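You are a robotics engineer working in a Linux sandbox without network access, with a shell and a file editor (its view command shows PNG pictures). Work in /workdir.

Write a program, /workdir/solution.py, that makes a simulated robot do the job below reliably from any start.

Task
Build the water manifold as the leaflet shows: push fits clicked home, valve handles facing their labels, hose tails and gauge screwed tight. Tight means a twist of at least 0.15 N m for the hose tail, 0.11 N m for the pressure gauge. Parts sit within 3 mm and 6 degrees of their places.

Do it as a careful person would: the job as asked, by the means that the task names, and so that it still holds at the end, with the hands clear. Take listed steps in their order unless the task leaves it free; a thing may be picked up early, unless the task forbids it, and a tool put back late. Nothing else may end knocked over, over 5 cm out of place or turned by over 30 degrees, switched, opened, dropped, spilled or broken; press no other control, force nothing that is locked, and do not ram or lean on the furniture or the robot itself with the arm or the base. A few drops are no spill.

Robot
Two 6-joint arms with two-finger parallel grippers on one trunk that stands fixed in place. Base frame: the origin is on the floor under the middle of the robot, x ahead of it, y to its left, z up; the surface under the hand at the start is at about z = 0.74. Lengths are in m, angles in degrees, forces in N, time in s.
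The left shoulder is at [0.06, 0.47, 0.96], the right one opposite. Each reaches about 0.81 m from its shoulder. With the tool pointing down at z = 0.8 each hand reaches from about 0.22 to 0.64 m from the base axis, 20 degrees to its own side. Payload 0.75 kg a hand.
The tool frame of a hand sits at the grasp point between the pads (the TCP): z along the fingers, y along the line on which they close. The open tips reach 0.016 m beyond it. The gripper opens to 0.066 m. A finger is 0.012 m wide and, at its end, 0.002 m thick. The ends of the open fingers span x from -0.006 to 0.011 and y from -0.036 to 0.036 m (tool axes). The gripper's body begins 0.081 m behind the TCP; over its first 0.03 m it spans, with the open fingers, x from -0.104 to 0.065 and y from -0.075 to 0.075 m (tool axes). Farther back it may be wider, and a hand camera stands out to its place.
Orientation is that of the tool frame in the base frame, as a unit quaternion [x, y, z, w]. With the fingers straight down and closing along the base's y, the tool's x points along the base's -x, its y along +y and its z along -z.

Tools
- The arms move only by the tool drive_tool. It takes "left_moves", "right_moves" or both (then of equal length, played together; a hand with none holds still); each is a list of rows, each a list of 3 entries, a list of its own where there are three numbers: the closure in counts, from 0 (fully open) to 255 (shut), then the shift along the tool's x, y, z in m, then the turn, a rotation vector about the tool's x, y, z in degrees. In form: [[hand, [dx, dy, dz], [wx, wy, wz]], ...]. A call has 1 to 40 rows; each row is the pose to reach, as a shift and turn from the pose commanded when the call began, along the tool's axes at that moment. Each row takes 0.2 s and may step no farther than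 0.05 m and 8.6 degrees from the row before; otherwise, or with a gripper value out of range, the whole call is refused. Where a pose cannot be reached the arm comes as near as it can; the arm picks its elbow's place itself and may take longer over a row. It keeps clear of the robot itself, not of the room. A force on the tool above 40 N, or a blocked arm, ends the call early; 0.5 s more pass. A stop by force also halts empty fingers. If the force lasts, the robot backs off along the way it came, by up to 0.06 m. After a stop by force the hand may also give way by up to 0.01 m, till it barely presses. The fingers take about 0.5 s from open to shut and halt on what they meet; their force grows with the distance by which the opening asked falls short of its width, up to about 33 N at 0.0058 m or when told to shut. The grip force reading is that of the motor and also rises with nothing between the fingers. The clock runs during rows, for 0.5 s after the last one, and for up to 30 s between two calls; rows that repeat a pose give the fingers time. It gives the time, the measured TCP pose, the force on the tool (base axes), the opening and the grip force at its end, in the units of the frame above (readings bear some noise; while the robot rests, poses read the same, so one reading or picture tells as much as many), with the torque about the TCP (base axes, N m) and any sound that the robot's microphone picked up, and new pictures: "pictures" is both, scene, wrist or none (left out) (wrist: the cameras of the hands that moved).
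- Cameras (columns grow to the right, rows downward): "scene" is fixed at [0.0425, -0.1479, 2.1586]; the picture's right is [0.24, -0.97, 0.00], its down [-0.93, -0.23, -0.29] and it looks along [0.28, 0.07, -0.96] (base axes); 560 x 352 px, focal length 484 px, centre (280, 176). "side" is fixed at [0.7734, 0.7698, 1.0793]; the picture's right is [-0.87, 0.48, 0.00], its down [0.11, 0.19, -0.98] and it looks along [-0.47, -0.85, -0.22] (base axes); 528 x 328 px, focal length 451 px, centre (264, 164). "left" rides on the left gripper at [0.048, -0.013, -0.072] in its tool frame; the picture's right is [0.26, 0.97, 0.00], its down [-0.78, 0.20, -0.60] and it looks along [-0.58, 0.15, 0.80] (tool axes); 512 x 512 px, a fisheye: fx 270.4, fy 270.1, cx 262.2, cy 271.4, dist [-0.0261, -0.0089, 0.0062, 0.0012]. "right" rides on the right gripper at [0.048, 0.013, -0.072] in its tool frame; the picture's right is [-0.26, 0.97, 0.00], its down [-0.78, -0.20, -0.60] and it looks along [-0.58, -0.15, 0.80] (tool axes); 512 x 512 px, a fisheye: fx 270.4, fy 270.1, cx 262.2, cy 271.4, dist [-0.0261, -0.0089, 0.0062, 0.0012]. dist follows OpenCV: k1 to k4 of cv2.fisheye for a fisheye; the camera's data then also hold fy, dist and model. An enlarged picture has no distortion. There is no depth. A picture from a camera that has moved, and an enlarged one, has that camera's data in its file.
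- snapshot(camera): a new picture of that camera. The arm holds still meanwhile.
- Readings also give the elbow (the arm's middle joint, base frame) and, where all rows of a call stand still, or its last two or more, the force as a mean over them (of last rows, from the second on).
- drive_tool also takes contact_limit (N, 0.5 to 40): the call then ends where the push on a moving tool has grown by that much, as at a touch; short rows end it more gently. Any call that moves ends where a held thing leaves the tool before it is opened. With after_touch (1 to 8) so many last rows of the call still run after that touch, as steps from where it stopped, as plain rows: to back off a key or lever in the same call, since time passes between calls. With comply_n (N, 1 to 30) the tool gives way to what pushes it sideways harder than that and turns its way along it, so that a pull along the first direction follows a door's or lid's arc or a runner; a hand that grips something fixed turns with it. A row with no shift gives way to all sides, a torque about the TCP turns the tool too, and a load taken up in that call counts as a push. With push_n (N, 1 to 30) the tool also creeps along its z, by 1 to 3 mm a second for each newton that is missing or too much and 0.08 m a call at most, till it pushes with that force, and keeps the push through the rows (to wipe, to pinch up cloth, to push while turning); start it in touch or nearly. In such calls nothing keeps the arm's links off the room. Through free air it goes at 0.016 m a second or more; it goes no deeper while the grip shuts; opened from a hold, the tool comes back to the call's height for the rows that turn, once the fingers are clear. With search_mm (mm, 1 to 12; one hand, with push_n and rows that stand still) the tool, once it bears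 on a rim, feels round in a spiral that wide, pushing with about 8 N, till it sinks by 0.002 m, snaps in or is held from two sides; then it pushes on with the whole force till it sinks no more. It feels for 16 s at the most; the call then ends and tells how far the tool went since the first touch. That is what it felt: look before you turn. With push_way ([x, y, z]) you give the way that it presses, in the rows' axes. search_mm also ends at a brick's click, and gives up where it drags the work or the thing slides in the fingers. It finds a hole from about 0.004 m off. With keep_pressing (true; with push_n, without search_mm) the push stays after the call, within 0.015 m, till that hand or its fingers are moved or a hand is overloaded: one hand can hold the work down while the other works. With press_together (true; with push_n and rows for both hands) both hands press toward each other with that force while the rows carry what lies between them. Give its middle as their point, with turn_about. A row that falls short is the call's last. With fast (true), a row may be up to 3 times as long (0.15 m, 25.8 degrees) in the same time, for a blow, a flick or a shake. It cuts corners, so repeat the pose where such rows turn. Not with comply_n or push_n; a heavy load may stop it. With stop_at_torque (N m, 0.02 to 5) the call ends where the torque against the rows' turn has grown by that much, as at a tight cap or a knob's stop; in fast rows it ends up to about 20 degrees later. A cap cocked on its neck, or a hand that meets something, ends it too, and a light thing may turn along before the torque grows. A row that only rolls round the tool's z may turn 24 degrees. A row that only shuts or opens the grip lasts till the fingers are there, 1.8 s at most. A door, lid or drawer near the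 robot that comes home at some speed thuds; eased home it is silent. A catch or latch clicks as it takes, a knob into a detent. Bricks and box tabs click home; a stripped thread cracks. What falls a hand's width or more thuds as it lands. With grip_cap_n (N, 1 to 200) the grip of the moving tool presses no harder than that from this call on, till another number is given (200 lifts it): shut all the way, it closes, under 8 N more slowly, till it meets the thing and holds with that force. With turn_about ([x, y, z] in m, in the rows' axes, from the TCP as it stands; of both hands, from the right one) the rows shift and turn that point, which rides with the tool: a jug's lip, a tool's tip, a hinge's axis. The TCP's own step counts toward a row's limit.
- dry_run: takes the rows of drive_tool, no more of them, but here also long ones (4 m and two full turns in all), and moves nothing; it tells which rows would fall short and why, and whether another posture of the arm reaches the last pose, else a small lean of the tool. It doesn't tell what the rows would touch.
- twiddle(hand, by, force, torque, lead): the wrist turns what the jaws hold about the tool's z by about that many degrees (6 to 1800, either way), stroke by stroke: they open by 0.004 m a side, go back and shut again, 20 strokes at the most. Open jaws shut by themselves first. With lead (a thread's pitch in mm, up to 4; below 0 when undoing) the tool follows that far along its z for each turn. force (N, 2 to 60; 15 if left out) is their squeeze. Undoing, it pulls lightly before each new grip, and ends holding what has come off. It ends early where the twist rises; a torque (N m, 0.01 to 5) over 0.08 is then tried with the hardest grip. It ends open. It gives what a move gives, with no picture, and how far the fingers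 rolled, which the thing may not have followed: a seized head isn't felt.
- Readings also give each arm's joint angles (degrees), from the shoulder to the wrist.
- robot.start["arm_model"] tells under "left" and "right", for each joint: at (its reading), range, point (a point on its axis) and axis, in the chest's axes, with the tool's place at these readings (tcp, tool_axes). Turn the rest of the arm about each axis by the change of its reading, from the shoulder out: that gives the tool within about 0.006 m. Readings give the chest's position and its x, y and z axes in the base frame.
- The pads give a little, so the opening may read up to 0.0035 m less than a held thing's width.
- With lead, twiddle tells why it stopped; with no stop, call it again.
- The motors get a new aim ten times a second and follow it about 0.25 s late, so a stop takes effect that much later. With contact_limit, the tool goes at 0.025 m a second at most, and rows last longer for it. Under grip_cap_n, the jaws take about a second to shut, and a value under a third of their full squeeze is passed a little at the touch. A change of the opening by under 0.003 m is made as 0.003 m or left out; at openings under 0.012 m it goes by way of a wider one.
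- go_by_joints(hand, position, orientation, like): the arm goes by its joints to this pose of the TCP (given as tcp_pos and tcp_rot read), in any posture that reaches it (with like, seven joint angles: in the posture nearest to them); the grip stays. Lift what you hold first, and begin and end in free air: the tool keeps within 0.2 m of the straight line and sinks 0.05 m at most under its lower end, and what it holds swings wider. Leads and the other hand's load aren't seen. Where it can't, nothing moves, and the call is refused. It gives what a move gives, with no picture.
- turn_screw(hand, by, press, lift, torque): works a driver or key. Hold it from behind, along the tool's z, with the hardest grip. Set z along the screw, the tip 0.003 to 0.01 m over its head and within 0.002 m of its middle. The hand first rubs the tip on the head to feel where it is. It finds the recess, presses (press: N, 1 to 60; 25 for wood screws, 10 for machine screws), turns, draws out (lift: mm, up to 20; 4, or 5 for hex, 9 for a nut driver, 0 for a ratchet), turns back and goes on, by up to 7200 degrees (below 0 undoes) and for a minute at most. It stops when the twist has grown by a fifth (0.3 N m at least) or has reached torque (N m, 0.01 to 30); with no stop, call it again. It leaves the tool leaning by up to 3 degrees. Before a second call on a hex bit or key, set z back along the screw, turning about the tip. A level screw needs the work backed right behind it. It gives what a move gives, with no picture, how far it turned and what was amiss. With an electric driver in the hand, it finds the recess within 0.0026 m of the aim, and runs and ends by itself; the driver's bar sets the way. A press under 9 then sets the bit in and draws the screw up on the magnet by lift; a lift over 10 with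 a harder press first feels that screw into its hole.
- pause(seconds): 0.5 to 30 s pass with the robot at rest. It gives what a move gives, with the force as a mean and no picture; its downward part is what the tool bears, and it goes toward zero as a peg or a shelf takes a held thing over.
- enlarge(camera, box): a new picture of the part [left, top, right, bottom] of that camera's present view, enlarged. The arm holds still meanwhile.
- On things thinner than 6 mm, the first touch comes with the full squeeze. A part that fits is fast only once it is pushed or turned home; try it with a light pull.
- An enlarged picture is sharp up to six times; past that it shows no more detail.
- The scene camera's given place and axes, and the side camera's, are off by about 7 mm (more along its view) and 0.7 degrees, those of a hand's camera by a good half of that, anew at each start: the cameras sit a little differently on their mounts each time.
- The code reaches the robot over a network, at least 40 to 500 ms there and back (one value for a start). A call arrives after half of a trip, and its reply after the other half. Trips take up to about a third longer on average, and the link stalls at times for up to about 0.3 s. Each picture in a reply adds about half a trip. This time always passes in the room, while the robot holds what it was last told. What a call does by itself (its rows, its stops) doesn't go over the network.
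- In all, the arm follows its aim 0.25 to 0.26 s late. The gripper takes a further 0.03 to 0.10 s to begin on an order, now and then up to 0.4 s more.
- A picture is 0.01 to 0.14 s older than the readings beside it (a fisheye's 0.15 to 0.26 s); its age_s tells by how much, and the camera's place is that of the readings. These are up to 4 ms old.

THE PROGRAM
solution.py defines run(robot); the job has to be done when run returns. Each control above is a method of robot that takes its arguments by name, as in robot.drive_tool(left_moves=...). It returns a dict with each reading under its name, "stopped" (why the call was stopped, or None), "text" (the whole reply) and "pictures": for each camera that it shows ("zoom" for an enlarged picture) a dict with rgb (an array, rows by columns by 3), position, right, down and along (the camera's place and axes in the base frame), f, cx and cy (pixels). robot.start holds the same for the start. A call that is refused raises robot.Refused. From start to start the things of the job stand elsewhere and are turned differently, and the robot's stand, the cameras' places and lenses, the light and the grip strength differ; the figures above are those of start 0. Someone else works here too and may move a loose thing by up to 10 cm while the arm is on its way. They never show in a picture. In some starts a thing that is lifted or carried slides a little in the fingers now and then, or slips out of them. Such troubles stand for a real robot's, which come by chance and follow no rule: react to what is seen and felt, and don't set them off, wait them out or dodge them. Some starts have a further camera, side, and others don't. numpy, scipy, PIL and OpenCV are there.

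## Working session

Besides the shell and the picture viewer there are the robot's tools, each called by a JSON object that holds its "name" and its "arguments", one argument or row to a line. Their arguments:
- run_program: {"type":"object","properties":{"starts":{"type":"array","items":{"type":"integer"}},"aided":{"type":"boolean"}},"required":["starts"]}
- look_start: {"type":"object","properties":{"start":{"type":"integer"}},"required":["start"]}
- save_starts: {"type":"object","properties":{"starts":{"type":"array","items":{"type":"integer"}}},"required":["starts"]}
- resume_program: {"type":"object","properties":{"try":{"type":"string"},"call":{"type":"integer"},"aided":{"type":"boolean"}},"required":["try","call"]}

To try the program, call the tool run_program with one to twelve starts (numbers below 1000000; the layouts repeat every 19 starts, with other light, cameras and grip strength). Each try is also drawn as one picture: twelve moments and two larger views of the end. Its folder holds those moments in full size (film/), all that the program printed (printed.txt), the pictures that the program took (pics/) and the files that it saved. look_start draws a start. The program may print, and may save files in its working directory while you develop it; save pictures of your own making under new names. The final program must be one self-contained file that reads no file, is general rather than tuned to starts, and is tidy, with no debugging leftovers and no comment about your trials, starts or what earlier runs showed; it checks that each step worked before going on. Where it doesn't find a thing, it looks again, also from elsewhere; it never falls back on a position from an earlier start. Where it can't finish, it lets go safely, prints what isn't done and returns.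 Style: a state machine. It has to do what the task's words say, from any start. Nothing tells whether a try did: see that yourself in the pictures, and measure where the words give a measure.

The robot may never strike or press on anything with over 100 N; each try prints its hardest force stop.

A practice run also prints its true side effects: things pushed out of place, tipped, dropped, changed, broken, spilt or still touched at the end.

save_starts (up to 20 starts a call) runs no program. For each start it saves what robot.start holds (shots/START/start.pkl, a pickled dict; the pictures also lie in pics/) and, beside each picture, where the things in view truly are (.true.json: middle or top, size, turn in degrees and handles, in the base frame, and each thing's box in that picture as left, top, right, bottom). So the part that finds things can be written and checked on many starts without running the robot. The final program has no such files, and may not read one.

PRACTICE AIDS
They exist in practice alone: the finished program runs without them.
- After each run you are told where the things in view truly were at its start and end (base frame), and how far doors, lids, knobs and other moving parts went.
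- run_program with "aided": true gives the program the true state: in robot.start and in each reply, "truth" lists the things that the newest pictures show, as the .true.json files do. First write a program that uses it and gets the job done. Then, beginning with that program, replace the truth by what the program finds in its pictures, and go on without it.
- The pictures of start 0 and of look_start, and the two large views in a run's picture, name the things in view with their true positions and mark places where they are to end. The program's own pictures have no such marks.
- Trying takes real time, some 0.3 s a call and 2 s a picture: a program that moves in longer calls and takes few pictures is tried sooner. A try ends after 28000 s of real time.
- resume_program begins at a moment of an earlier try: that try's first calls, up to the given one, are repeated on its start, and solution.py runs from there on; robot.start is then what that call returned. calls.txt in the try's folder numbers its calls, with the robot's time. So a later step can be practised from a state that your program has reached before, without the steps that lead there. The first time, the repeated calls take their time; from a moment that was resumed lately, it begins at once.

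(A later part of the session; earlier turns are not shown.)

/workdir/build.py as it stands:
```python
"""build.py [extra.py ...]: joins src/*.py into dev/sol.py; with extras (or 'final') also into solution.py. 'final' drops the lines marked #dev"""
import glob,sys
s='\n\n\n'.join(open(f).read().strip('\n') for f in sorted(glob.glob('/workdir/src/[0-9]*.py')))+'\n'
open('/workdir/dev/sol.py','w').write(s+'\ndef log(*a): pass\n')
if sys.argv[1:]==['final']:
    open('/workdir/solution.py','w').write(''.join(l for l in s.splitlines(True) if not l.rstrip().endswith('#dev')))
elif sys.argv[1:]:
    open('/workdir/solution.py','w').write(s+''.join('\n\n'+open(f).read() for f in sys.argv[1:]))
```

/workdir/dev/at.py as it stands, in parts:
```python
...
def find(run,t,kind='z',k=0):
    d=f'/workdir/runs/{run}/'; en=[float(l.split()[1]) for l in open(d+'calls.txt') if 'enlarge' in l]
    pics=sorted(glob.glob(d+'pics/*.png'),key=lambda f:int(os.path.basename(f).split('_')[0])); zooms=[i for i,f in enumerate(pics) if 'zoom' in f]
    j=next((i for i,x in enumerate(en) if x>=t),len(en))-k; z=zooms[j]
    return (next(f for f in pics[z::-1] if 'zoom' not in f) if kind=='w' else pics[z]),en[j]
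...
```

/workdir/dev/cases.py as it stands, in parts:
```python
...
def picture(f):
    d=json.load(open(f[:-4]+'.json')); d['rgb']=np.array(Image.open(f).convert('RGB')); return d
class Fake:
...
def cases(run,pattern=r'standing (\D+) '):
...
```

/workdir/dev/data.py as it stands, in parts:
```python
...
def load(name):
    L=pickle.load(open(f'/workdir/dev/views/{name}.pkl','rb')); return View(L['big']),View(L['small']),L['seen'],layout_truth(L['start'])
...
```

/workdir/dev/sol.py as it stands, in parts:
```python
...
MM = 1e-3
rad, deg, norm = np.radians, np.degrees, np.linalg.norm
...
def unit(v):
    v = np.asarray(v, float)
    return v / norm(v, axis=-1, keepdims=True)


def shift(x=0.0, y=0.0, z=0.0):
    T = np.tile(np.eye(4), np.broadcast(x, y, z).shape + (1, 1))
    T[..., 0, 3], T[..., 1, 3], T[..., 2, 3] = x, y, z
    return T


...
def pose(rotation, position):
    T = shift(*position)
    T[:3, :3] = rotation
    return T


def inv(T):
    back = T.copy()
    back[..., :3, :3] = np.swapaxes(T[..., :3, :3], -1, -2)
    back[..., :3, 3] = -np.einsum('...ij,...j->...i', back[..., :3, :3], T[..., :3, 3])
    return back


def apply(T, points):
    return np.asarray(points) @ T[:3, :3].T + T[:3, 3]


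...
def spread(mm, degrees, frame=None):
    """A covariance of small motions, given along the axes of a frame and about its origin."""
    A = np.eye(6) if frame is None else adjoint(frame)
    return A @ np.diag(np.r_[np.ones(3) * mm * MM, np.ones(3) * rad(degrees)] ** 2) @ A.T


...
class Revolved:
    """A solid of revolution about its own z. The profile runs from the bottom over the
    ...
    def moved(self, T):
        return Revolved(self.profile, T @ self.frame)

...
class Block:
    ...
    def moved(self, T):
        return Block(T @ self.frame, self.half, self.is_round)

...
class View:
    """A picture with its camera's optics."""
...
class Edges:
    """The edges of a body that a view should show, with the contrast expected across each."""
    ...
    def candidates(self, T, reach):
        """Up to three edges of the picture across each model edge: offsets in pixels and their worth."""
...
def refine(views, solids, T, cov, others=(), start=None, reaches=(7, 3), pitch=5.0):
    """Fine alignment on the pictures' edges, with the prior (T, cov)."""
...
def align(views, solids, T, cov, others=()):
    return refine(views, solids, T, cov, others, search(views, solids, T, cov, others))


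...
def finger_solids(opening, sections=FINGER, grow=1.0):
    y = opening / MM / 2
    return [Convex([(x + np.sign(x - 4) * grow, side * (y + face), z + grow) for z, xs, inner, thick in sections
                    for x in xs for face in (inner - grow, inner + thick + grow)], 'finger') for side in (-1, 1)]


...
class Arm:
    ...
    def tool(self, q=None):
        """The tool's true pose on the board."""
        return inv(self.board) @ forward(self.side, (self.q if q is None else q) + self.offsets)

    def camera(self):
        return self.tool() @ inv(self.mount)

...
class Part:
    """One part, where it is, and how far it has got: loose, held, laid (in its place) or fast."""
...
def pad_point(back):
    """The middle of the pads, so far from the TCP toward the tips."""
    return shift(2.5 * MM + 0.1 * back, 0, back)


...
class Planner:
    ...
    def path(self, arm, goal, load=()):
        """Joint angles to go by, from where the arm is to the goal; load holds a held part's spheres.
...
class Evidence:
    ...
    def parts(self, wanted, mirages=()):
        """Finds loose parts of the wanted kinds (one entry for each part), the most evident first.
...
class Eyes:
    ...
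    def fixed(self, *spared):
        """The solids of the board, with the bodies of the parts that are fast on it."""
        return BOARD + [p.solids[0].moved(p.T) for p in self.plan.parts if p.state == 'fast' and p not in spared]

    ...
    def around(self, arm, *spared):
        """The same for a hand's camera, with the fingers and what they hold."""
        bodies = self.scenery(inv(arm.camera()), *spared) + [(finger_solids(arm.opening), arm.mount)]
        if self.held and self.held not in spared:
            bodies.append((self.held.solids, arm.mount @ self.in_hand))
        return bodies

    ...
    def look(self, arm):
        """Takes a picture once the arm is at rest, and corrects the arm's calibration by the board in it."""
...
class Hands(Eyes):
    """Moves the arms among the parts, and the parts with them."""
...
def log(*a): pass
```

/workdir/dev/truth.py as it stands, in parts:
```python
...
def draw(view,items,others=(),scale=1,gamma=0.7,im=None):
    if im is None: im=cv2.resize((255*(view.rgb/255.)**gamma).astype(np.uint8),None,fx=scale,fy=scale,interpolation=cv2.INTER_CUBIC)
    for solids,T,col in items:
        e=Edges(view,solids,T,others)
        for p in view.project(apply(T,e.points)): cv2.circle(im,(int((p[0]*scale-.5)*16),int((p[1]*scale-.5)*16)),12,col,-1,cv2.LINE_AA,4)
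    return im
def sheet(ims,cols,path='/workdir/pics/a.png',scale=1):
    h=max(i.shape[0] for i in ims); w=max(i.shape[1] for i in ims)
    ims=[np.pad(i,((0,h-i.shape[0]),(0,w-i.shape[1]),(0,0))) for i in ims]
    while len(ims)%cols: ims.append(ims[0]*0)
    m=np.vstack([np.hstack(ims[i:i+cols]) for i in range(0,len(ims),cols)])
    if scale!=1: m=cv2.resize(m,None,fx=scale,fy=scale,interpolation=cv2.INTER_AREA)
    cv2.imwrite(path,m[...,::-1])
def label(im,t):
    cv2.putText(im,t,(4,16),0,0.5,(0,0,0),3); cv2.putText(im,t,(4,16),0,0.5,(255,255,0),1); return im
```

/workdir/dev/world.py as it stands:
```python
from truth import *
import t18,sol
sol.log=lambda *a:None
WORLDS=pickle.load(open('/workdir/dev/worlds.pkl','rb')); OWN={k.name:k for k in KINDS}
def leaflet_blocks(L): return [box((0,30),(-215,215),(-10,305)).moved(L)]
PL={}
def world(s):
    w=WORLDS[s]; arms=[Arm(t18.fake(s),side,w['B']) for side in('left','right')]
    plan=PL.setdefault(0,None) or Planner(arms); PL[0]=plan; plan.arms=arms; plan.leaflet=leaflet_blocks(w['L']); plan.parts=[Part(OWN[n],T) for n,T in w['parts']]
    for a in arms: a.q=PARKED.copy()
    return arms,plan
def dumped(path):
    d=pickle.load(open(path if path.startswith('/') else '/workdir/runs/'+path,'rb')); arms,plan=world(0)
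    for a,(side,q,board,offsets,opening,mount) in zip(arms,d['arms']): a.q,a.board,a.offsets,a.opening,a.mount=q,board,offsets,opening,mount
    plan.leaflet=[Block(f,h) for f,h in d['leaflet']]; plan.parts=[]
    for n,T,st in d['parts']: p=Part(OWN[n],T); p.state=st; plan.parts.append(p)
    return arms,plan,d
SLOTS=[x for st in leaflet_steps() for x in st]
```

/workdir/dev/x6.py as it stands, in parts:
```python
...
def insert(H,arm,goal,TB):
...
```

```bash
cd /workdir && for s in 0 9 16; do echo "--- $s"; grep -E "pick strainer|held strainer|dropping|standing strainer|TROUBLE.*wash|TROUBLE it does not sit|carrier" runs/028_start$s/log.txt | awk '$1>380 && $1<680' | cut -c1-150; done
```

```text
--- 0
 384.0     carrier 0.75 [0.  0.2]
 404.4 ## pick strainer washer on the red valve
 418.3 pick strainer washer right width 0.024 0.0192 2.3
 420.1 held strainer washer 0.54 275 [ 2.4  0.5 -2. ] [ 0.1  0.4 -0.3]
 420.1 held strainer washer 0.22 196 [-2.7  0.6 -2.2] [-0.8 22.2  0.5]
 428.4 held strainer washer 0.65 226 [-0.2 -0.1  0.7] [-0.1 -0.5  0. ]
 428.4 held strainer washer 0.65 227 [-0.2 -0.1  0.8] [-0.1 -0.6 -0. ]
 428.4     carrier 0.75 [0.2 0.3]
 436.4     dropping [0.4 1.1 0.6] [ 0.1 -0.1  0.2] F [ 5.6  8.  -1.9] T [-0.1   0.04  0.02]
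 439.4   standing strainer washer [0.25, 0.23, 0.2, 0.2, 0.28, 0.45, 0.88, 0.88, 0.21] True 0 [2.  2.9 6.3] [  28.    17.3 -131.1] 7.96
 439.4 TROUBLE it does not sit in its place
 443.9 ## pick strainer washer on the red valve
 463.6 pick strainer washer left width 0.024 0.0224 1.5
 465.2 held strainer washer 0.07 43 [-3.7  0.1 -1.5] [-0.1 -4.4  0. ]
 465.2 held strainer washer 0.0 0 [  0.7   0.5 -11.2] [ -0.8 -20.2   0.4]
 465.2 TROUBLE the strainer washer is not seen in the hand
 469.1 ## pick strainer washer on the red valve
 485.1 pick strainer washer right width 0.024 0.02 3.8
 486.9 held strainer washer 0.44 234 [-4.  -0.3  3.3] [-0.5 -0.9  0.6]
 486.9 held strainer washer 0.48 234 [-4.5 -0.1  4.4] [-0.9 -2.4  0.9]
 498.5 held strainer washer 0.59 173 [ 0.4 -0.  -0.5] [-0.4 -1.1  0.4]
 498.5 held strainer washer 0.66 182 [ 4.1  0.7 -9.2] [-0.2  2.2 -0.6]
 498.5     carrier 0.53 [ 0.2 -0. ]
 506.8     dropping [0.4 1.7 6.1] [ 0.3 -0.9  0.7] F [ 1.1  4.  13.4] T [-0.14 -0.09 -0.05]
 510.5   standing strainer washer [0.51, 0.26, 0.18, 0.24, 0.16, 0.22, 0.21, 0.26, 0.25] False 0 [ 0.8 -1.   1.3] [-0.5 -1.   0.3] 4.98
 510.5 ## pick strainer washer on the blue valve
 524.0 pick strainer washer right width 0.024 0.0192 3.8
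 525.6 held strainer washer 0.69 163 [ 0.6  0.2 -2. ] [-0.2  1.1  0.1]
 525.6 held strainer washer 0.69 164 [ 0.6  0.2 -2.1] [-0.3  1.2  0.1]
 539.8 held strainer washer 0.67 161 [ 0.3  0.3 -0.8] [-0.4 -1.5  0.3]
 539.8 held strainer washer 0.67 161 [ 0.3  0.3 -0.8] [-0.3 -1.5  0.3]
 539.8     carrier 0.76 [-0.1  0.1]
 545.9     dropping [1.2 1.6 1.7] [-0.4 -0.4  0.1] F [2.6 3.9 0.9] T [-0.09 -0.09 -0.06]
 548.9   standing strainer washer [0.78] True 0 [-0.9  0.   1. ] [-0.7 -1.3  1.6] 2.85
 548.9 ## pick strainer washer on the yellow valve
 578.8 ## pick strainer washer on the yellow valve
 585.2 TROUBLE the strainer washer is not where it was seen
--- 9
 409.2     carrier 0.87 [ 0. -0.]
 449.4 ## pick strainer washer on the red valve
 462.9 pick strainer washer left width 0.024 0.0199 3.2
 464.6 held strainer washer 0.57 303 [1.1 0.2 0.1] [-0.2 -0.5 -0.4]
 464.6 held strainer washer 0.56 304 [1.1 0.2 0.3] [-0.4 -0.8 -0.1]
 471.0 held strainer washer 0.44 328 [ 0.5 -0.4 -1.4] [-1.3  1.   0.6]
 471.0 held strainer washer 0.44 329 [ 0.5 -0.4 -1.6] [-1.2  1.2  0.7]
 471.0     carrier 0.76 [-0.3  0.3]
 478.8     dropping [ 1.   0.9 -0.2] [-0.2 -0.2  0.1] F [ 5.2 -1.2 -0.3] T [ 0.09  0.03 -0.03]
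 481.7   standing strainer washer [0.85] True 0 [0.2 0.9 1.3] [ 0.1 -0.4  0.1] 4.99
 481.7 ## pick strainer washer on the blue valve
 489.3 TROUBLE the strainer washer is not where it was seen
 493.6 ## pick strainer washer on the blue valve
 503.1 TROUBLE the strainer washer is not where it was seen
 509.7 ## pick strainer washer on the blue valve
 524.2 pick strainer washer right width 0.024 0.0194 3.5
 525.8 held strainer washer 0.61 164 [-0.5  0.5 -2.3] [-0.1 -2.4 -0.2]
 525.8 held strainer washer 0.62 164 [-0.3  0.6 -2.7] [-0.1 -2.2 -0.2]
 537.2 held strainer washer 0.58 171 [-0.4 -0.1  1. ] [-0.1  1.2  0.2]
 537.2 held strainer washer 0.57 146 [-0.4  0.2 -3.4] [-0.7  8.8  0.5]
 537.2     carrier 0.79 [0.1 0.1]
 544.6     dropping [0.7 0.4 1. ] [ 0.3 -0.1  0. ] F [-1.2 -0.9 -1.7] T [ 0.1  -0.09  0.03]
 547.6   standing strainer washer [0.64] True 0 [ 0.4 -0.3  1.4] [ 1.  -1.  -0.1] 2.12
 547.6 ## pick strainer washer on the yellow valve
 559.0 pick strainer washer right width 0.024 0.0197 3.8
 560.6 held strainer washer 0.47 327 [ 1.1 -0.1 -1.9] [ 0.5 -1.2  0.2]
 560.6 held strainer washer 0.47 327 [ 1.1 -0.1 -1.9] [ 0.5 -1.2  0.3]
 571.0 held strainer washer 0.5 309 [ 1.2  0.6 -2.6] [0.  2.6 0.1]
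 571.0 held strainer washer 0.52 308 [ 1.4  0.6 -3.1] [-0.2  2.9  0.1]
 571.0     carrier 0.75 [-0.  -0.2]
 576.4     dropping [0.  0.5 0.8] [ 0.  -0.5  0.3] F [1.3 2.  4. ] T [-0.06  0.11 -0.  ]
 579.8   standing strainer washer [0.33, 0.35, 0.23, 0.15, 0.29, 0.46, 0.84, 0.84, 0.38] True 0 [1.5 1.9 5.4] [ 23.2   5.7 -91.3] 7.39
 579.8 TROUBLE it does not sit in its place
 585.3 ## pick strainer washer on the yellow valve
 598.9 pick strainer washer right width 0.024 0.0233 5.9
 600.5 held strainer washer 0.39 289 [0.3 0.1 3.8] [-0.5 -9.6 -0.1]
 600.5 held strainer washer 0.38 291 [0.2 0.  3.9] [-0.4 -9.2 -0.1]
 618.2 ## pick strainer washer on the yellow valve
 631.0 pick strainer washer right width 0.024 0.018 4.0
 632.6 held strainer washer 0.52 263 [ 0.4  0.5 -4. ] [ 0.4  0.2 -0.6]
 632.6 held strainer washer 0.3 189 [-3.5  0.7 -6.4] [-1.3 20.   0.9]
 645.7 held strainer washer 0.6 172 [ 0.4  0.2 -0.9] [-0.2  0.7  0.4]
 645.7 held strainer washer 0.39 119 [-2.3  0.4 -2.7] [-0.7 16.6  0.5]
 645.7     carrier 0.73 [0.2 0.1]
 652.9     dropping [-0.2  0.5 -0.3] [-0.4 -0.5  0.4] F [0.1 1.1 6.2] T [-0.01  0.04 -0.05]
 656.7   standing strainer washer [0.56, 0.24, 0.29, 0.17, 0.25, 0.19, 0.23, 0.21, 0.15] True 0 [-0.6 -0.3  0.8] [-0.5  0.4 -0.1] 3.33
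 679.4     carrier 0.71 [0.3 0. ]
--- 16
 498.9     carrier 0.79 [-0.1 -0.1]
 553.9 ## pick strainer washer on the red valve
 565.8 pick strainer washer left width 0.024 0.019 3.0
 567.5 held strainer washer 0.53 329 [-2.6  0.2 -0.2] [1.9 1.9 1.2]
 567.5 held strainer washer 0.53 329 [-2.6  0.2 -0.2] [2.  1.8 1.2]
 575.6 held strainer washer 0.51 335 [-0.6  0.3  0.9] [1.9 2.1 0.3]
 575.6 held strainer washer 0.51 335 [-0.6  0.3  1. ] [2.  2.1 0.3]
 575.6     carrier 0.81 [0.  0.2]
 579.3     dropping [ 0.1 -0.2 -1.1] [-0.3 -0.1 -0.2] F [ 6.8 -2.7 -0.9] T [ 0.01 -0.06  0.  ]
 582.7   standing strainer washer [0.88] True 0 [1.2 0.2 1.4] [-0.7  0.1 -0.1] 5.0
 582.7 ## pick strainer washer on the blue valve
 596.0 pick strainer washer left width 0.024 0.019 2.4
 597.8 held strainer washer 0.56 275 [-0.1 -0.3 -3.2] [-0.3 -0.3  0.3]
 597.8 held strainer washer 0.21 200 [-5.   0.1 -2.3] [-0.2 16.5  0.1]
 604.7 held strainer washer 0.58 218 [-0.2 -0.   0.4] [-0.2 -0.4  0.5]
 604.7 held strainer washer 0.57 217 [-0.2 -0.   0.4] [-0.2 -0.4  0.5]
 604.7     carrier 0.75 [-0.1  0.1]
 609.6     dropping [-0.4  0.6  0.4] [-0.2  0.2  0.2] F [0.5 0.3 4.6] T [-0.01  0.12 -0.04]
 612.6   standing strainer washer [0.33, 0.33, 0.37, 0.74, 0.47, 0.35, 0.32, 0.14, 0.16] True 0 [ 0.8 -2.5  5.4] [-20.3  13.   89.9] 7.82
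 612.6 TROUBLE it does not sit in its place
 616.9 ## pick strainer washer on the blue valve
 635.4 pick strainer washer left width 0.024 0.0197 1.5
 637.2 held strainer washer 0.73 300 [ 1.7 -0.2  1.9] [-0.4 -4.9  0.2]
 644.7 held strainer washer 0.49 304 [-0.1 -0.1  0.1] [-0.2  0.1  0. ]
 644.7 held strainer washer 0.49 303 [-0.1 -0.1  0.1] [-0.1  0.1  0. ]
 644.7     carrier 0.76 [-0.  -0.1]
 650.0     dropping [ 0.2 -1.2  2. ] [-0.1 -0.1 -0. ] F [-3.1  3.1 -3.3] T [-0.08 -0.03  0.01]
 653.8   standing strainer washer [0.9] True 0 [-0.5  0.1  1.1] [ 0.7  0.1 -0.2] 4.9
 653.8 ## pick strainer washer on the yellow valve
 667.2 pick strainer washer right width 0.024 0.0195 3.7
 668.8 held strainer washer 0.58 275 [ 1.2 -0.1 -0.6] [ 0.3 -1.9  0.1]
 668.8 held strainer washer 0.53 273 [ 1.4 -0.1 -1.2] [-0.2 -1.5  0.7]
 675.2 held strainer washer 0.47 300 [ 1.   0.2 -2.3] [-0.   2.2 -0.3]
 675.2 held strainer washer 0.5 299 [ 1.4  0.3 -3.2] [-0.3  3.   0.3]
 675.2     carrier 0.73 [0.1 0.1]
```

```bash
cd /workdir && python dev/at.py 3 0.9 028_start0:428 :539.5 028_start9:470.8 :570.8 028_start16:575.4 :604.5
```

```text
(no output)
```

View /workdir/pics/a.png

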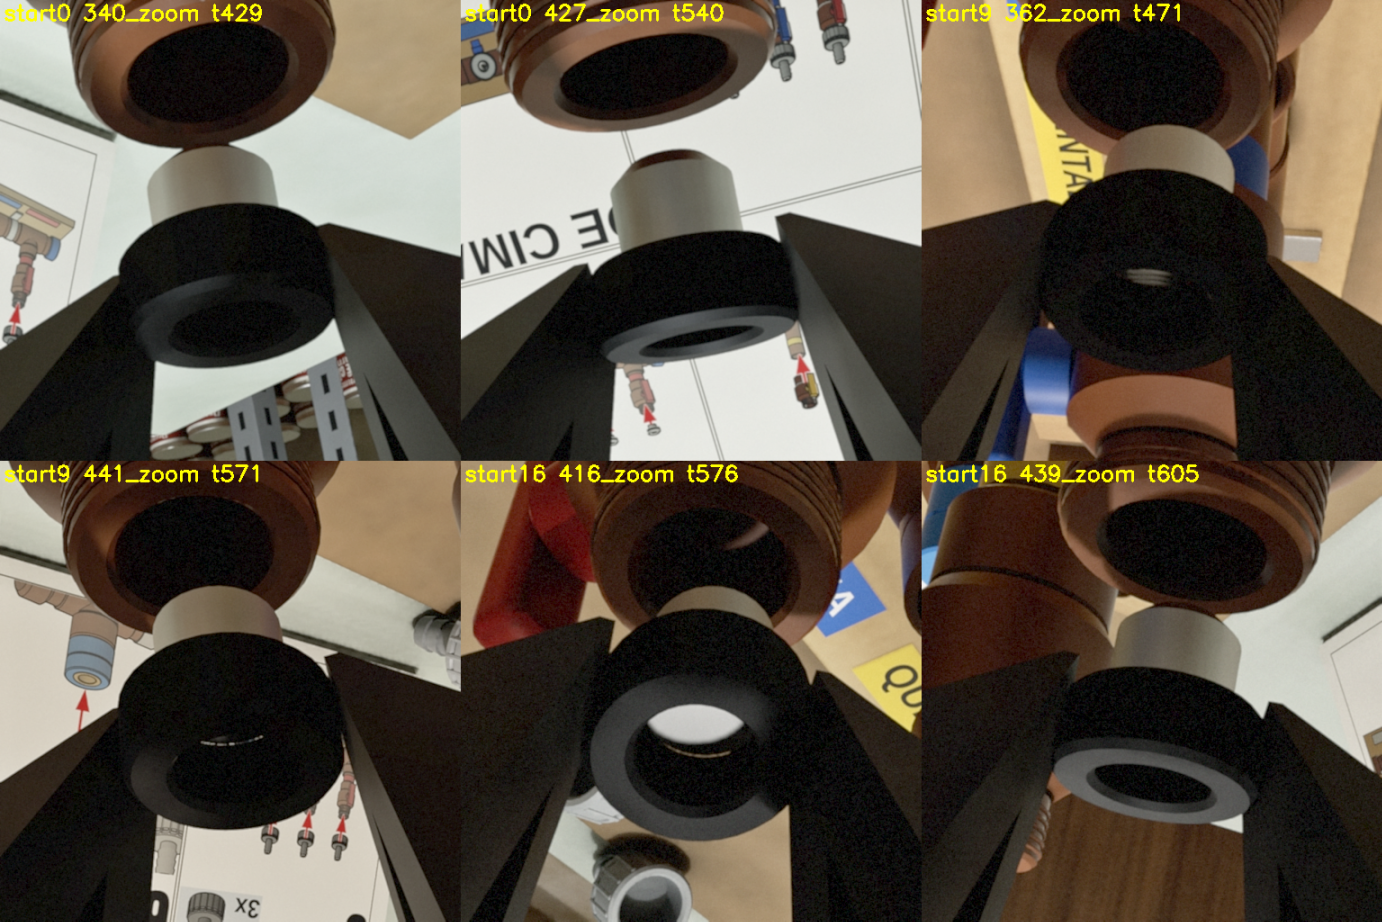

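```bash
cd /workdir && python build.py >/dev/null; cat > dev/t47.py <<'E'
from cases import *
import sys
def washer(ring,basket,across,long=0):
    def sq(s): 
        M=np.eye(3)-s*np.outer(across,across); n=np.cross([0,0,1],across); return pose(M+long*s*np.outer(n,n),(0,0,0))
    return [Revolved([(11.2,6.85,'black'),(11.2,12,'black'),(17.8,12,'black'),(17.8,6.85,'black'),(11.3,6.85,'black'),(11.3,0,'mesh')]).moved(sq(ring)),
            Revolved([(0,0,'steel'),(0,5,'steel'),(2.5,6.85,'steel'),(11.2,6.85,'steel')]).moved(sq(basket))]
def held_cases(run):
    seen=set(); L=open(f'/workdir/runs/{run}/log.txt').read().splitlines()
    for c in cases(run,r'held (strainer washer) '):
        if c['t'] in seen or not any('carrier' in l and float(l.split()[0])==c['t'] for l in L): continue
        seen.add(c['t']); yield c
def setup(c):
    st=pickle.load(open(c['ck'],'rb')); arms,plan=world(0)
    for a,v in zip(arms,st['arms']): vars(a).update(v)
    plan.parts=[]
    for n,T,state,_ in st['parts']: p=Part(OWN[n],T); p.state=state; plan.parts.append(p)
    arm=arms[c['side']=='right']; arm.q,arm.opening=c['q'],c['opening']; arm.reply=dict(pictures={arm.side:picture(c['wide'])}); arm.cov=arm.cov*2
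    H=Hands(Fake(picture(c['zoom'])),plan); H.look(arm)
    return H,arm,View(picture(c['zoom']))
if __name__=='__main__':
    ims=[]
    for run in sys.argv[1:]:
      for c in held_cases(run):
        H,arm,close=setup(c); tool=arm.tool(); seen=inv(arm.camera()); o=H.around(arm)+[(H.fixed(),seen)]
        T=shift(*apply(tool@pad_point(0.011),[0,0,0])-[0,0,0.0145]); across=unit(tool[:3,1]*[1,1,0]); out=[]
        full=1-(arm.opening+0.5*MM)/0.024
        for ring,basket,long in ((full,full,0),(0,0,0),(0.05,0,0),(0.1,0,0),(0.15,0,0),(0.2,0,0),(0.1,0,1),(0.2,0,1)):
            S=washer(ring,basket,across,long); ih=inv(tool)@T
            fit=align([close],S,seen@T,spread([4,0.7,4],[1.5,6,1.5],inv(ih)),o)
            fit=refine([close],S,fit.T,spread([4,0.7,4],[1.5,6,1.5],inv(ih)),o)
            out.append((round(fit.share,2),round(1000*norm(apply(fit.T,[0,0,0.0145])),1)))
            if (ring,basket,long) in ((full,full,0),(0,0,0),(0.1,0,0)) and len(ims)<12: ims.append(label(draw(close,[(S,fit.T,(0,255,0))],o,gamma=0.6),f'{c["t"]:.0f} {ring:.2f} {basket:.2f} {fit.share:.2f}'))
        print(run[4:],c['t'],round(arm.opening*1000,1),out,flush=True)
    sheet(ims,3,'/workdir/pics/a.png',0.8)
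E
cd dev && OMP_NUM_THREADS=1 timeout 550 python t47.py 028_start0 028_start9 028_start16 028_start13
```

```text
Traceback (most recent call last):
  File "/workdir/dev/t47.py", line 25, in <module>
    H,arm,close=setup(c); tool=arm.tool(); seen=inv(arm.camera()); o=H.around(arm)+[(H.fixed(),seen)]
                ~~~~~^^^
  File "/workdir/dev/t47.py", line 19, in setup
    H=Hands(Fake(picture(c['zoom'])),plan); H.look(arm)
                                            ~~~~~~^^^^^
  File "/workdir/dev/sol.py", line 1710, in look
    log('    look', arm.side, method.__name__, round(fit.share, 2), round(fit.count), show(inv(arm.tool()) @ arm.camera() @ fit.T @ arm.tool()))  #dev
                                                                                      ^^^^
NameError: name 'show' is not defined
```

```bash
cd /workdir && sed -i 's/^import sys$/import sys\nsol.show=lambda T:""; sol.tell=sol.note_fit=lambda *a:None/' dev/t47.py && cd dev && OMP_NUM_THREADS=1 timeout 550 python t47.py 028_start0 028_start9 028_start16 028_start13
```

```text
start0 428.4 19.2 [(np.float64(0.65), np.float64(94.4)), (np.float64(0.42), np.float64(98.9)), (np.float64(0.55), np.float64(99.4)), (np.float64(0.66), np.float64(99.5)), (np.float64(0.69), np.float64(96.9)), (np.float64(0.59), np.float64(94.6)), (np.float64(0.7), np.float64(100.0)), (np.float64(0.63), np.float64(96.8))]
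start0 498.5 20.0 [(np.float64(0.67), np.float64(90.9)), (np.float64(0.65), np.float64(104.3)), (np.float64(0.58), np.float64(99.7)), (np.float64(0.65), np.float64(101.1)), (np.float64(0.63), np.float64(100.9)), (np.float64(0.59), np.float64(100.8)), (np.float64(0.6), np.float64(102.1)), (np.float64(0.64), np.float64(93.1))]
start0 539.8 19.2 [(np.float64(0.67), np.float64(93.4)), (np.float64(0.58), np.float64(101.2)), (np.float64(0.59), np.float64(101.0)), (np.float64(0.6), np.float64(101.0)), (np.float64(0.58), np.float64(101.0)), (np.float64(0.61), np.float64(102.9)), (np.float64(0.59), np.float64(100.7)), (np.float64(0.59), np.float64(96.5))]
start9 471.0 19.7 [(np.float64(0.44), np.float64(96.5)), (np.float64(0.3), np.float64(100.3)), (np.float64(0.3), np.float64(99.7)), (np.float64(0.43), np.float64(99.0)), (np.float64(0.48), np.float64(97.9)), (np.float64(0.42), np.float64(97.0)), (np.float64(0.48), np.float64(100.6)), (np.float64(0.43), np.float64(94.2))]
start9 537.2 19.4 [(np.float64(0.62), np.float64(98.3)), (np.float64(0.59), np.float64(98.3)), (np.float64(0.61), np.float64(98.3)), (np.float64(0.62), np.float64(98.5)), (np.float64(0.62), np.float64(98.4)), (np.float64(0.55), np.float64(98.3)), (np.float64(0.59), np.float64(97.6)), (np.float64(0.55), np.float64(96.2))]
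start9 571.0 19.7 [(np.float64(0.56), np.float64(89.3)), (np.float64(0.4), np.float64(94.5)), (np.float64(0.4), np.float64(94.6)), (np.float64(0.37), np.float64(93.6)), (np.float64(0.52), np.float64(93.2)), (np.float64(0.52), np.float64(91.9)), (np.float64(0.45), np.float64(94.3)), (np.float64(0.55), np.float64(94.2))]
start9 645.7 18.0 [(np.float64(0.61), np.float64(90.2)), (np.float64(0.57), np.float64(92.8)), (np.float64(0.59), np.float64(92.7)), (np.float64(0.59), np.float64(90.1)), (np.float64(0.64), np.float64(96.8)), (np.float64(0.63), np.float64(96.4)), (np.float64(0.62), np.float64(93.0)), (np.float64(0.64), np.float64(96.6))]
start16 575.6 19.0 [(np.float64(0.55), np.float64(96.8)), (np.float64(0.4), np.float64(97.5)), (np.float64(0.4), np.float64(97.0)), (np.float64(0.48), np.float64(97.0)), (np.float64(0.5), np.float64(96.6)), (np.float64(0.54), np.float64(96.6)), (np.float64(0.55), np.float64(100.7)), (np.float64(0.44), np.float64(99.8))]
start16 604.7 19.0 [(np.float64(0.59), np.float64(93.1)), (np.float64(0.4), np.float64(99.2)), (np.float64(0.56), np.float64(103.2)), (np.float64(0.51), np.float64(94.4)), (np.float64(0.59), np.float64(94.7)), (np.float64(0.58), np.float64(92.8)), (np.float64(0.56), np.float64(96.1)), (np.float64(0.53), np.float64(96.1))]
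start16 644.7 19.7 [(np.float64(0.36), np.float64(93.5)), (np.float64(0.35), np.float64(102.0)), (np.float64(0.41), np.float64(101.8)), (np.float64(0.57), np.float64(100.1)), (np.float64(0.39), np.float64(91.2)), (np.float64(0.44), np.float64(88.8)), (np.float64(0.37), np.float64(96.2)), (np.float64(0.52), np.float64(92.1))]
start16 675.2 19.5 [(np.float64(0.54), np.float64(85.3)), (np.float64(0.38), np.float64(90.9)), (np.float64(0.4), np.float64(89.6)), (np.float64(0.43), np.float64(89.6)), (np.float64(0.53), np.float64(89.7)), (np.float64(0.55), np.float64(88.3)), (np.float64(0.48), np.float64(90.7)), (np.float64(0.62), np.float64(90.4))]
start13 449.3 19.6 [(np.float64(0.74), np.float64(92.7)), (np.float64(0.65), np.float64(101.7)), (np.float64(0.66), np.float64(101.4)), (np.float64(0.67), np.float64(101.3)), (np.float64(0.65), np.float64(101.5)), (np.float64(0.7), np.float64(103.2)), (np.float64(0.68), np.float64(101.1)), (np.float64(0.7), np.float64(95.1))]
start13 491.1 23.5 [(np.float64(0.57), np.float64(94.7)), (np.float64(0.57), np.float64(94.7)), (np.float64(0.56), np.float64(91.7)), (np.float64(0.59), np.float64(88.6)), (np.float64(0.66), np.float64(84.7)), (np.float64(0.33), np.float64(91.0)), (np.float64(0.58), np.float64(89.7)), (np.float64(0.42), np.float64(86.2))]
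start13 557.2 18.1 [(np.float64(0.48), np.float64(93.3)), (np.float64(0.48), np.float64(94.1)), (np.float64(0.46), np.float64(93.8)), (np.float64(0.45), np.float64(93.9)), (np.float64(0.65), np.float64(97.7)), (np.float64(0.69), np.float64(93.5)), (np.float64(0.48), np.float64(94.4)), (np.float64(0.45), np.float64(94.6))]
start13 661.8 19.3 [(np.float64(0.37), np.float64(97.5)), (np.float64(0.42), np.float64(96.2)), (np.float64(0.41), np.float64(99.6)), (np.float64(0.45), np.float64(100.5)), (np.float64(0.5), np.float64(98.7)), (np.float64(0.41), np.float64(97.0)), (np.float64(0.36), np.float64(94.4)), (np.float64(0.61), np.float64(97.3))]
```

View /workdir/pics/a.png

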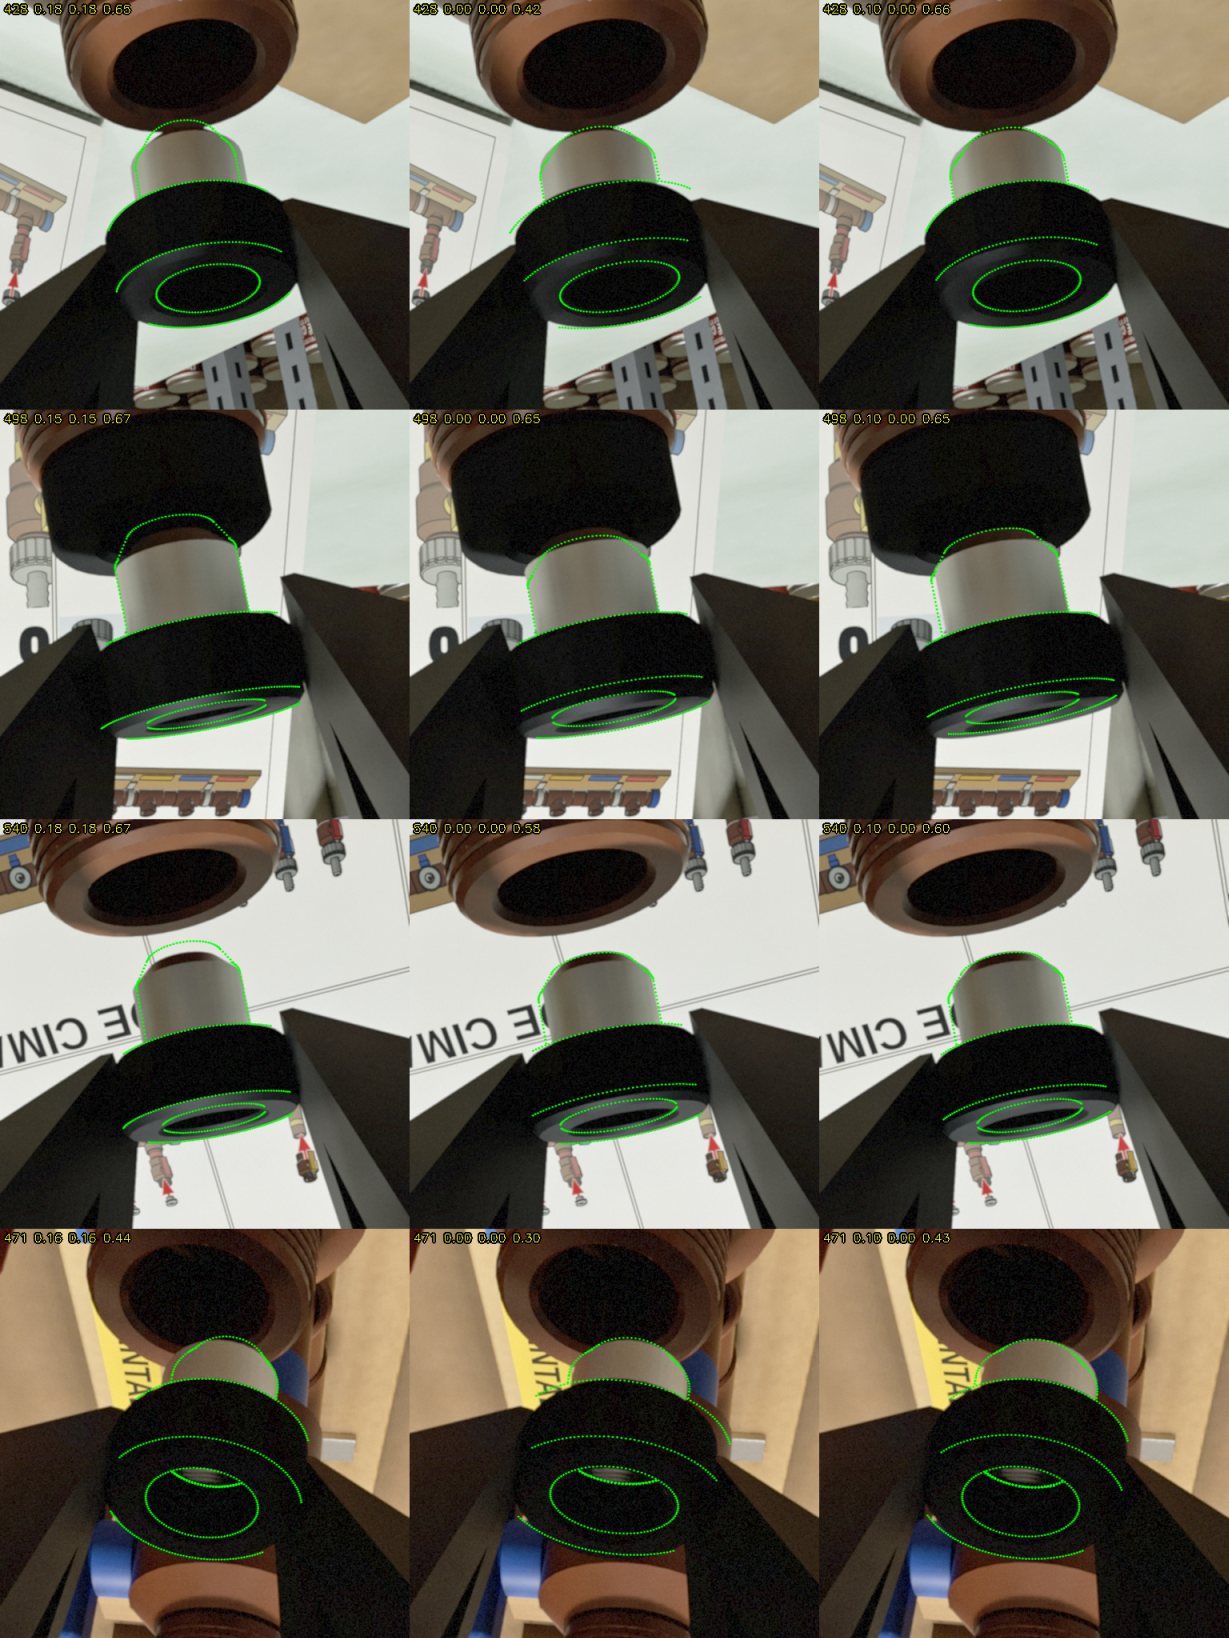

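```bash
cd /workdir && python - <<'E'
import sys; sys.path.insert(0,'dev')
import at,cv2,numpy as np
ims=[]
for r,t in (('028_start0',539.5),('028_start13',449.1),('028_start13',490.9),('028_start9',645.5)):
    f,_=at.find(r,t); im=cv2.imread(f); im=(255*(im/255.)**0.45).astype(np.uint8)
    ims.append(cv2.resize(im[110:450,90:430],None,fx=2,fy=2,interpolation=cv2.INTER_CUBIC))
cv2.imwrite('pics/a.png',np.vstack([np.hstack(ims[:2]),np.hstack(ims[2:])]))
E
python - <<'E'
import json,glob
f=sorted(glob.glob('/workdir/shots/0/pics/*scene*.true.json'))[0]
d=json.load(open(f)); d=d if isinstance(d,list) else d.get('things',d)
print([x for x in d if 'washer' in x['name']][:1])
E
```

```text
[{'name': 'strainer washer', 'centre': [0.349, -0.437, 0.761], 'size': [0.024, 0.024, 0.018], 'yaw': 147.0, 'tilt': 0, 'foot_top_z': [0.752, 0.77], 'box': [396, 237, 404, 246]}]
```

View /workdir/pics/a.png

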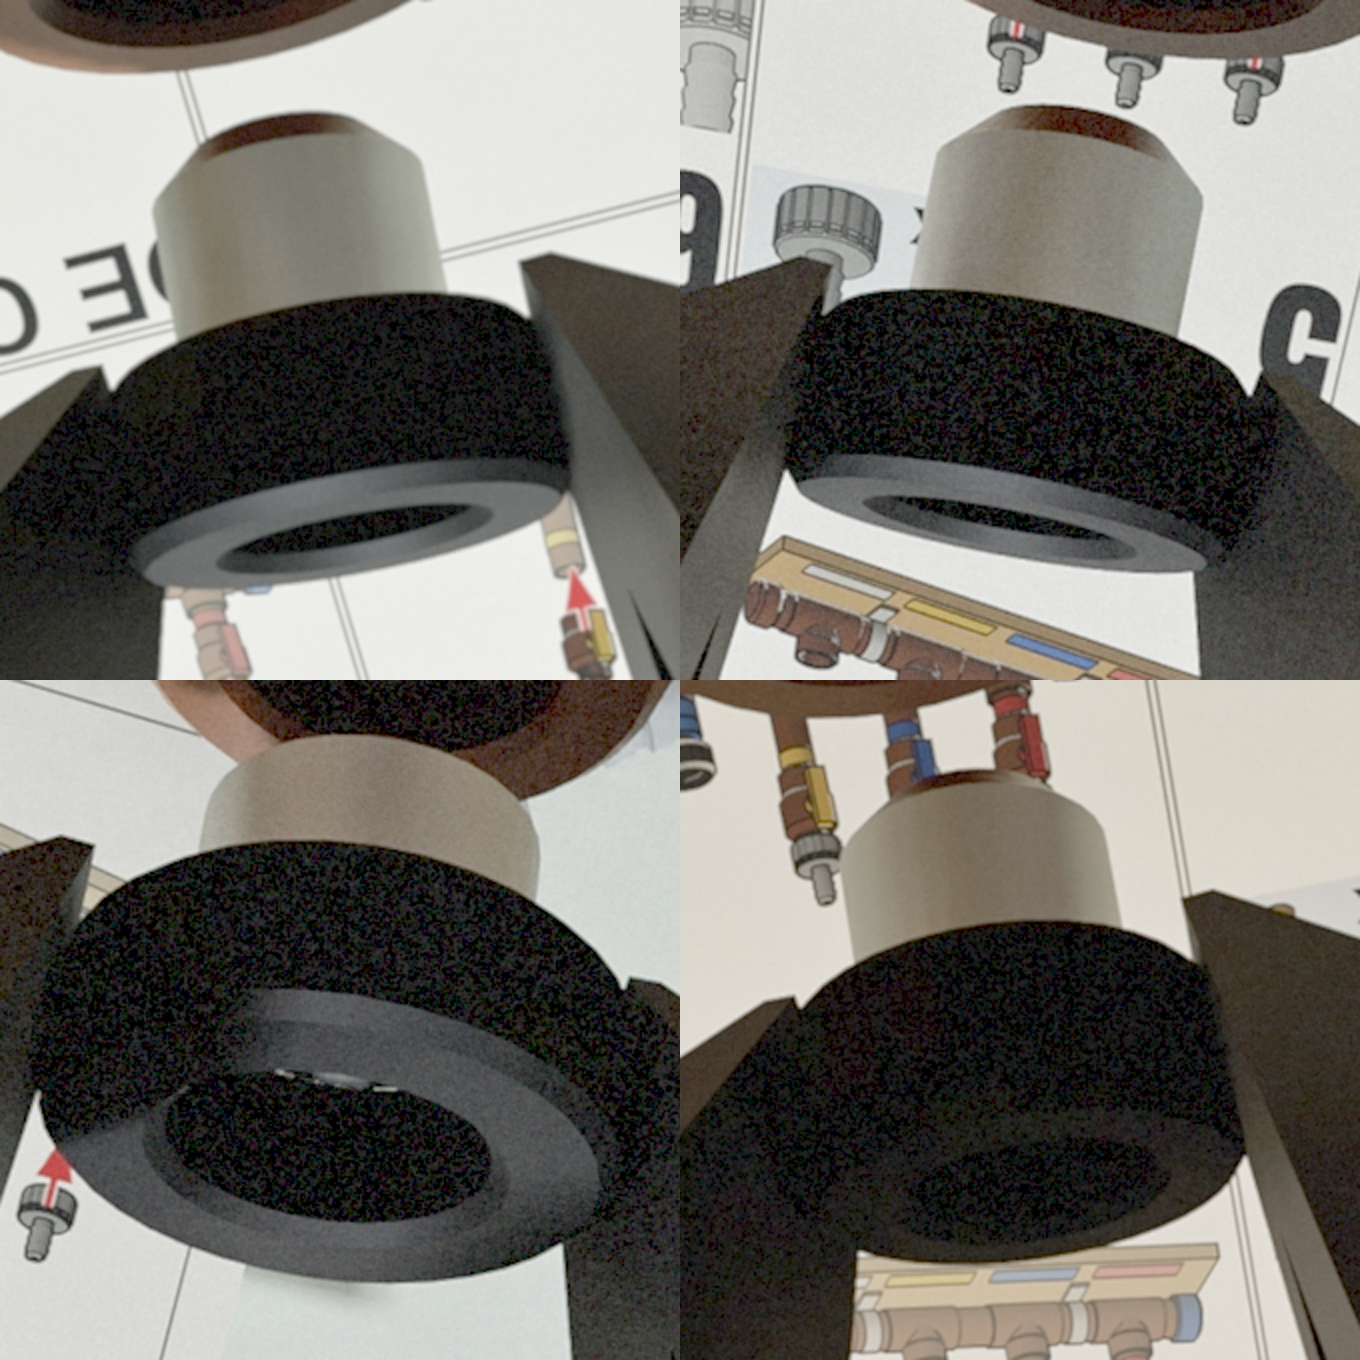

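```bash
cd /workdir && cat > dev/t48.py <<'E'
from t47 import *
import os
def model(p,full,across):
    def sq(k,l,kz):
        n=np.cross([0,0,1],across); M=np.eye(3)-k*np.outer(across,across)+l*np.outer(n,n); M[2,2]+=kz
        return shift(z=0.0145)@pose(M,(0,0,0))@shift(z=-0.0145)
    z0,c1,ri,c2,rb,h,rt,zb,kr,kb,lr,lb,kz,off=[p[k] for k in NAMES]
    f=max(full-off,0)
    return [Revolved([(z0,rb,'black'),(z0,12-c1,'black'),(z0+c1,12,'black'),(17.8-c1,12,'black'),(17.8,12-c1,'black'),(17.8,ri+c2,'black'),(17.8-c2,ri,'black'),(11.3,ri,'black'),(11.3,0,'mesh')]).moved(sq(kr*f,lr*f,kz*f)),
            Revolved([(zb,0,'steel'),(zb,rt,'steel'),(zb+h,rb,'steel'),(z0,rb,'steel')]).moved(sq(kb*f,lb*f,kz*f))]
P0=dict(z0=11.2,c1=0.8,ri=6.5,c2=0.8,rb=6.85,h=2.3,rt=4.6,zb=0,kr=0.8,kb=0.6,lr=0.3,lb=0.3,kz=0,off=0); NAMES=list(P0)
STEP=dict(z0=0.3,c1=0.3,ri=0.3,c2=0.3,rb=0.15,h=0.3,rt=0.4,zb=0.3,kr=0.15,kb=0.15,lr=0.15,lb=0.15,kz=0.15,off=0.02)
def miss(close,S,T,o):
    e=Edges(close,S,T,o,4); uv,off,worth=e.candidates(T,5); k=(worth*np.exp(-(off/6)**2)).argmax(1); i=np.arange(len(uv)); w=worth[i,k]*(worth[i,k]>0.25)*np.where(e.signed,1,0.4)
    return (w@np.minimum(np.abs(off[i,k]),3))/max(w.sum(),1e-6)
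def load():
    if os.path.exists('/workdir/dev/held.pkl'): return pickle.load(open('/workdir/dev/held.pkl','rb'))
    C=[]
    for d in sorted(glob.glob('/workdir/runs/028_*')):
      for c in held_cases(os.path.basename(d)):
        H,arm,close=setup(c); tool=arm.tool(); seen=inv(arm.camera()); o=H.around(arm)+[(H.fixed(),seen)]
        T=shift(*apply(tool@pad_point(0.011),[0,0,0])-[0,0,0.0145]); across=unit(tool[:3,1]*[1,1,0]); full=1-arm.opening/0.024; ih=inv(tool)@T
        S=model(P0,full,across); fit=align([close],S,seen@T,spread([4,0.7,4],[1.5,6,1.5],inv(ih)),o); close.blurred={}
        C.append(dict(name=f"{c['run'][4:]} {c['t']:.0f}",close=close,o=[(finger_solids(arm.opening),arm.mount)],T=fit.T,across=across,full=full,ih=ih,mount=arm.mount,o2=o))
    pickle.dump(C,open('/workdir/dev/held.pkl','wb')); return C
def total(C,p,keep=False):
    m=[]
    for c in C:
        S=model(p,c['full'],c['across']); T=refine([c['close']],S,c['T'],spread(5,[5,5,0.3]),c['o'],reaches=(6,3),pitch=7).T
        m.append(miss(c['close'],S,T,c['o']))
        if keep: c['T']=T
    return np.array(m)
if __name__=='__main__':
    C=load(); print(len(C)); p=dict(P0); total(C,p,True); total(C,p,True); import time; t=time.time(); best=total(C,p,True).mean(); print(best,time.time()-t,flush=True)
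    for rnd in range(4):
        for k in NAMES:
            for s in (1,-1):
                moved=False
                while True:
                    q=dict(p); q[k]=round(p[k]+s*STEP[k]*(0.5 if rnd>1 else 1),3)
                    if min(q['c1'],q['c2'])<0.05: break
                    v=total(C,q).mean()
                    if v<best-0.002: p,best,moved=q,v,True; total(C,p,True)
                    else: break
                if moved: break
        print(rnd,round(best,3),p,flush=True)
        pickle.dump((p,[c['T'] for c in C]),open('/workdir/dev/heldfit.pkl','wb'))
E
cd dev && OMP_NUM_THREADS=1 timeout 570 python t48.py
```

```text
33
1.1131685133962759 1.3833880424499512
0 0.782 {'z0': 11.8, 'c1': 0.2, 'ri': 6.8, 'c2': 1.4, 'rb': 7.15, 'h': 2.0, 'rt': 4.2, 'zb': 0.6, 'kr': 0.8, 'kb': 0.6, 'lr': 0.15, 'lb': 0.3, 'kz': 0, 'off': 0}
1 0.705 {'z0': 11.8, 'c1': 0.2, 'ri': 7.1, 'c2': 1.4, 'rb': 7.15, 'h': 2.0, 'rt': 1.8, 'zb': 0.6, 'kr': 0.8, 'kb': 0.6, 'lr': -0.15, 'lb': 0.45, 'kz': 0, 'off': 0}
2 0.574 {'z0': 11.65, 'c1': 0.05, 'ri': 7.4, 'c2': 1.4, 'rb': 7.3, 'h': 2.0, 'rt': 1.8, 'zb': 0.6, 'kr': 0.8, 'kb': 0.675, 'lr': -0.15, 'lb': 0.45, 'kz': 0, 'off': 0}
3 0.564 {'z0': 11.65, 'c1': 0.05, 'ri': 7.4, 'c2': 1.4, 'rb': 7.375, 'h': 2.0, 'rt': 2.0, 'zb': 0.6, 'kr': 0.8, 'kb': 0.75, 'lr': -0.15, 'lb': 0.45, 'kz': 0, 'off': 0}
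```

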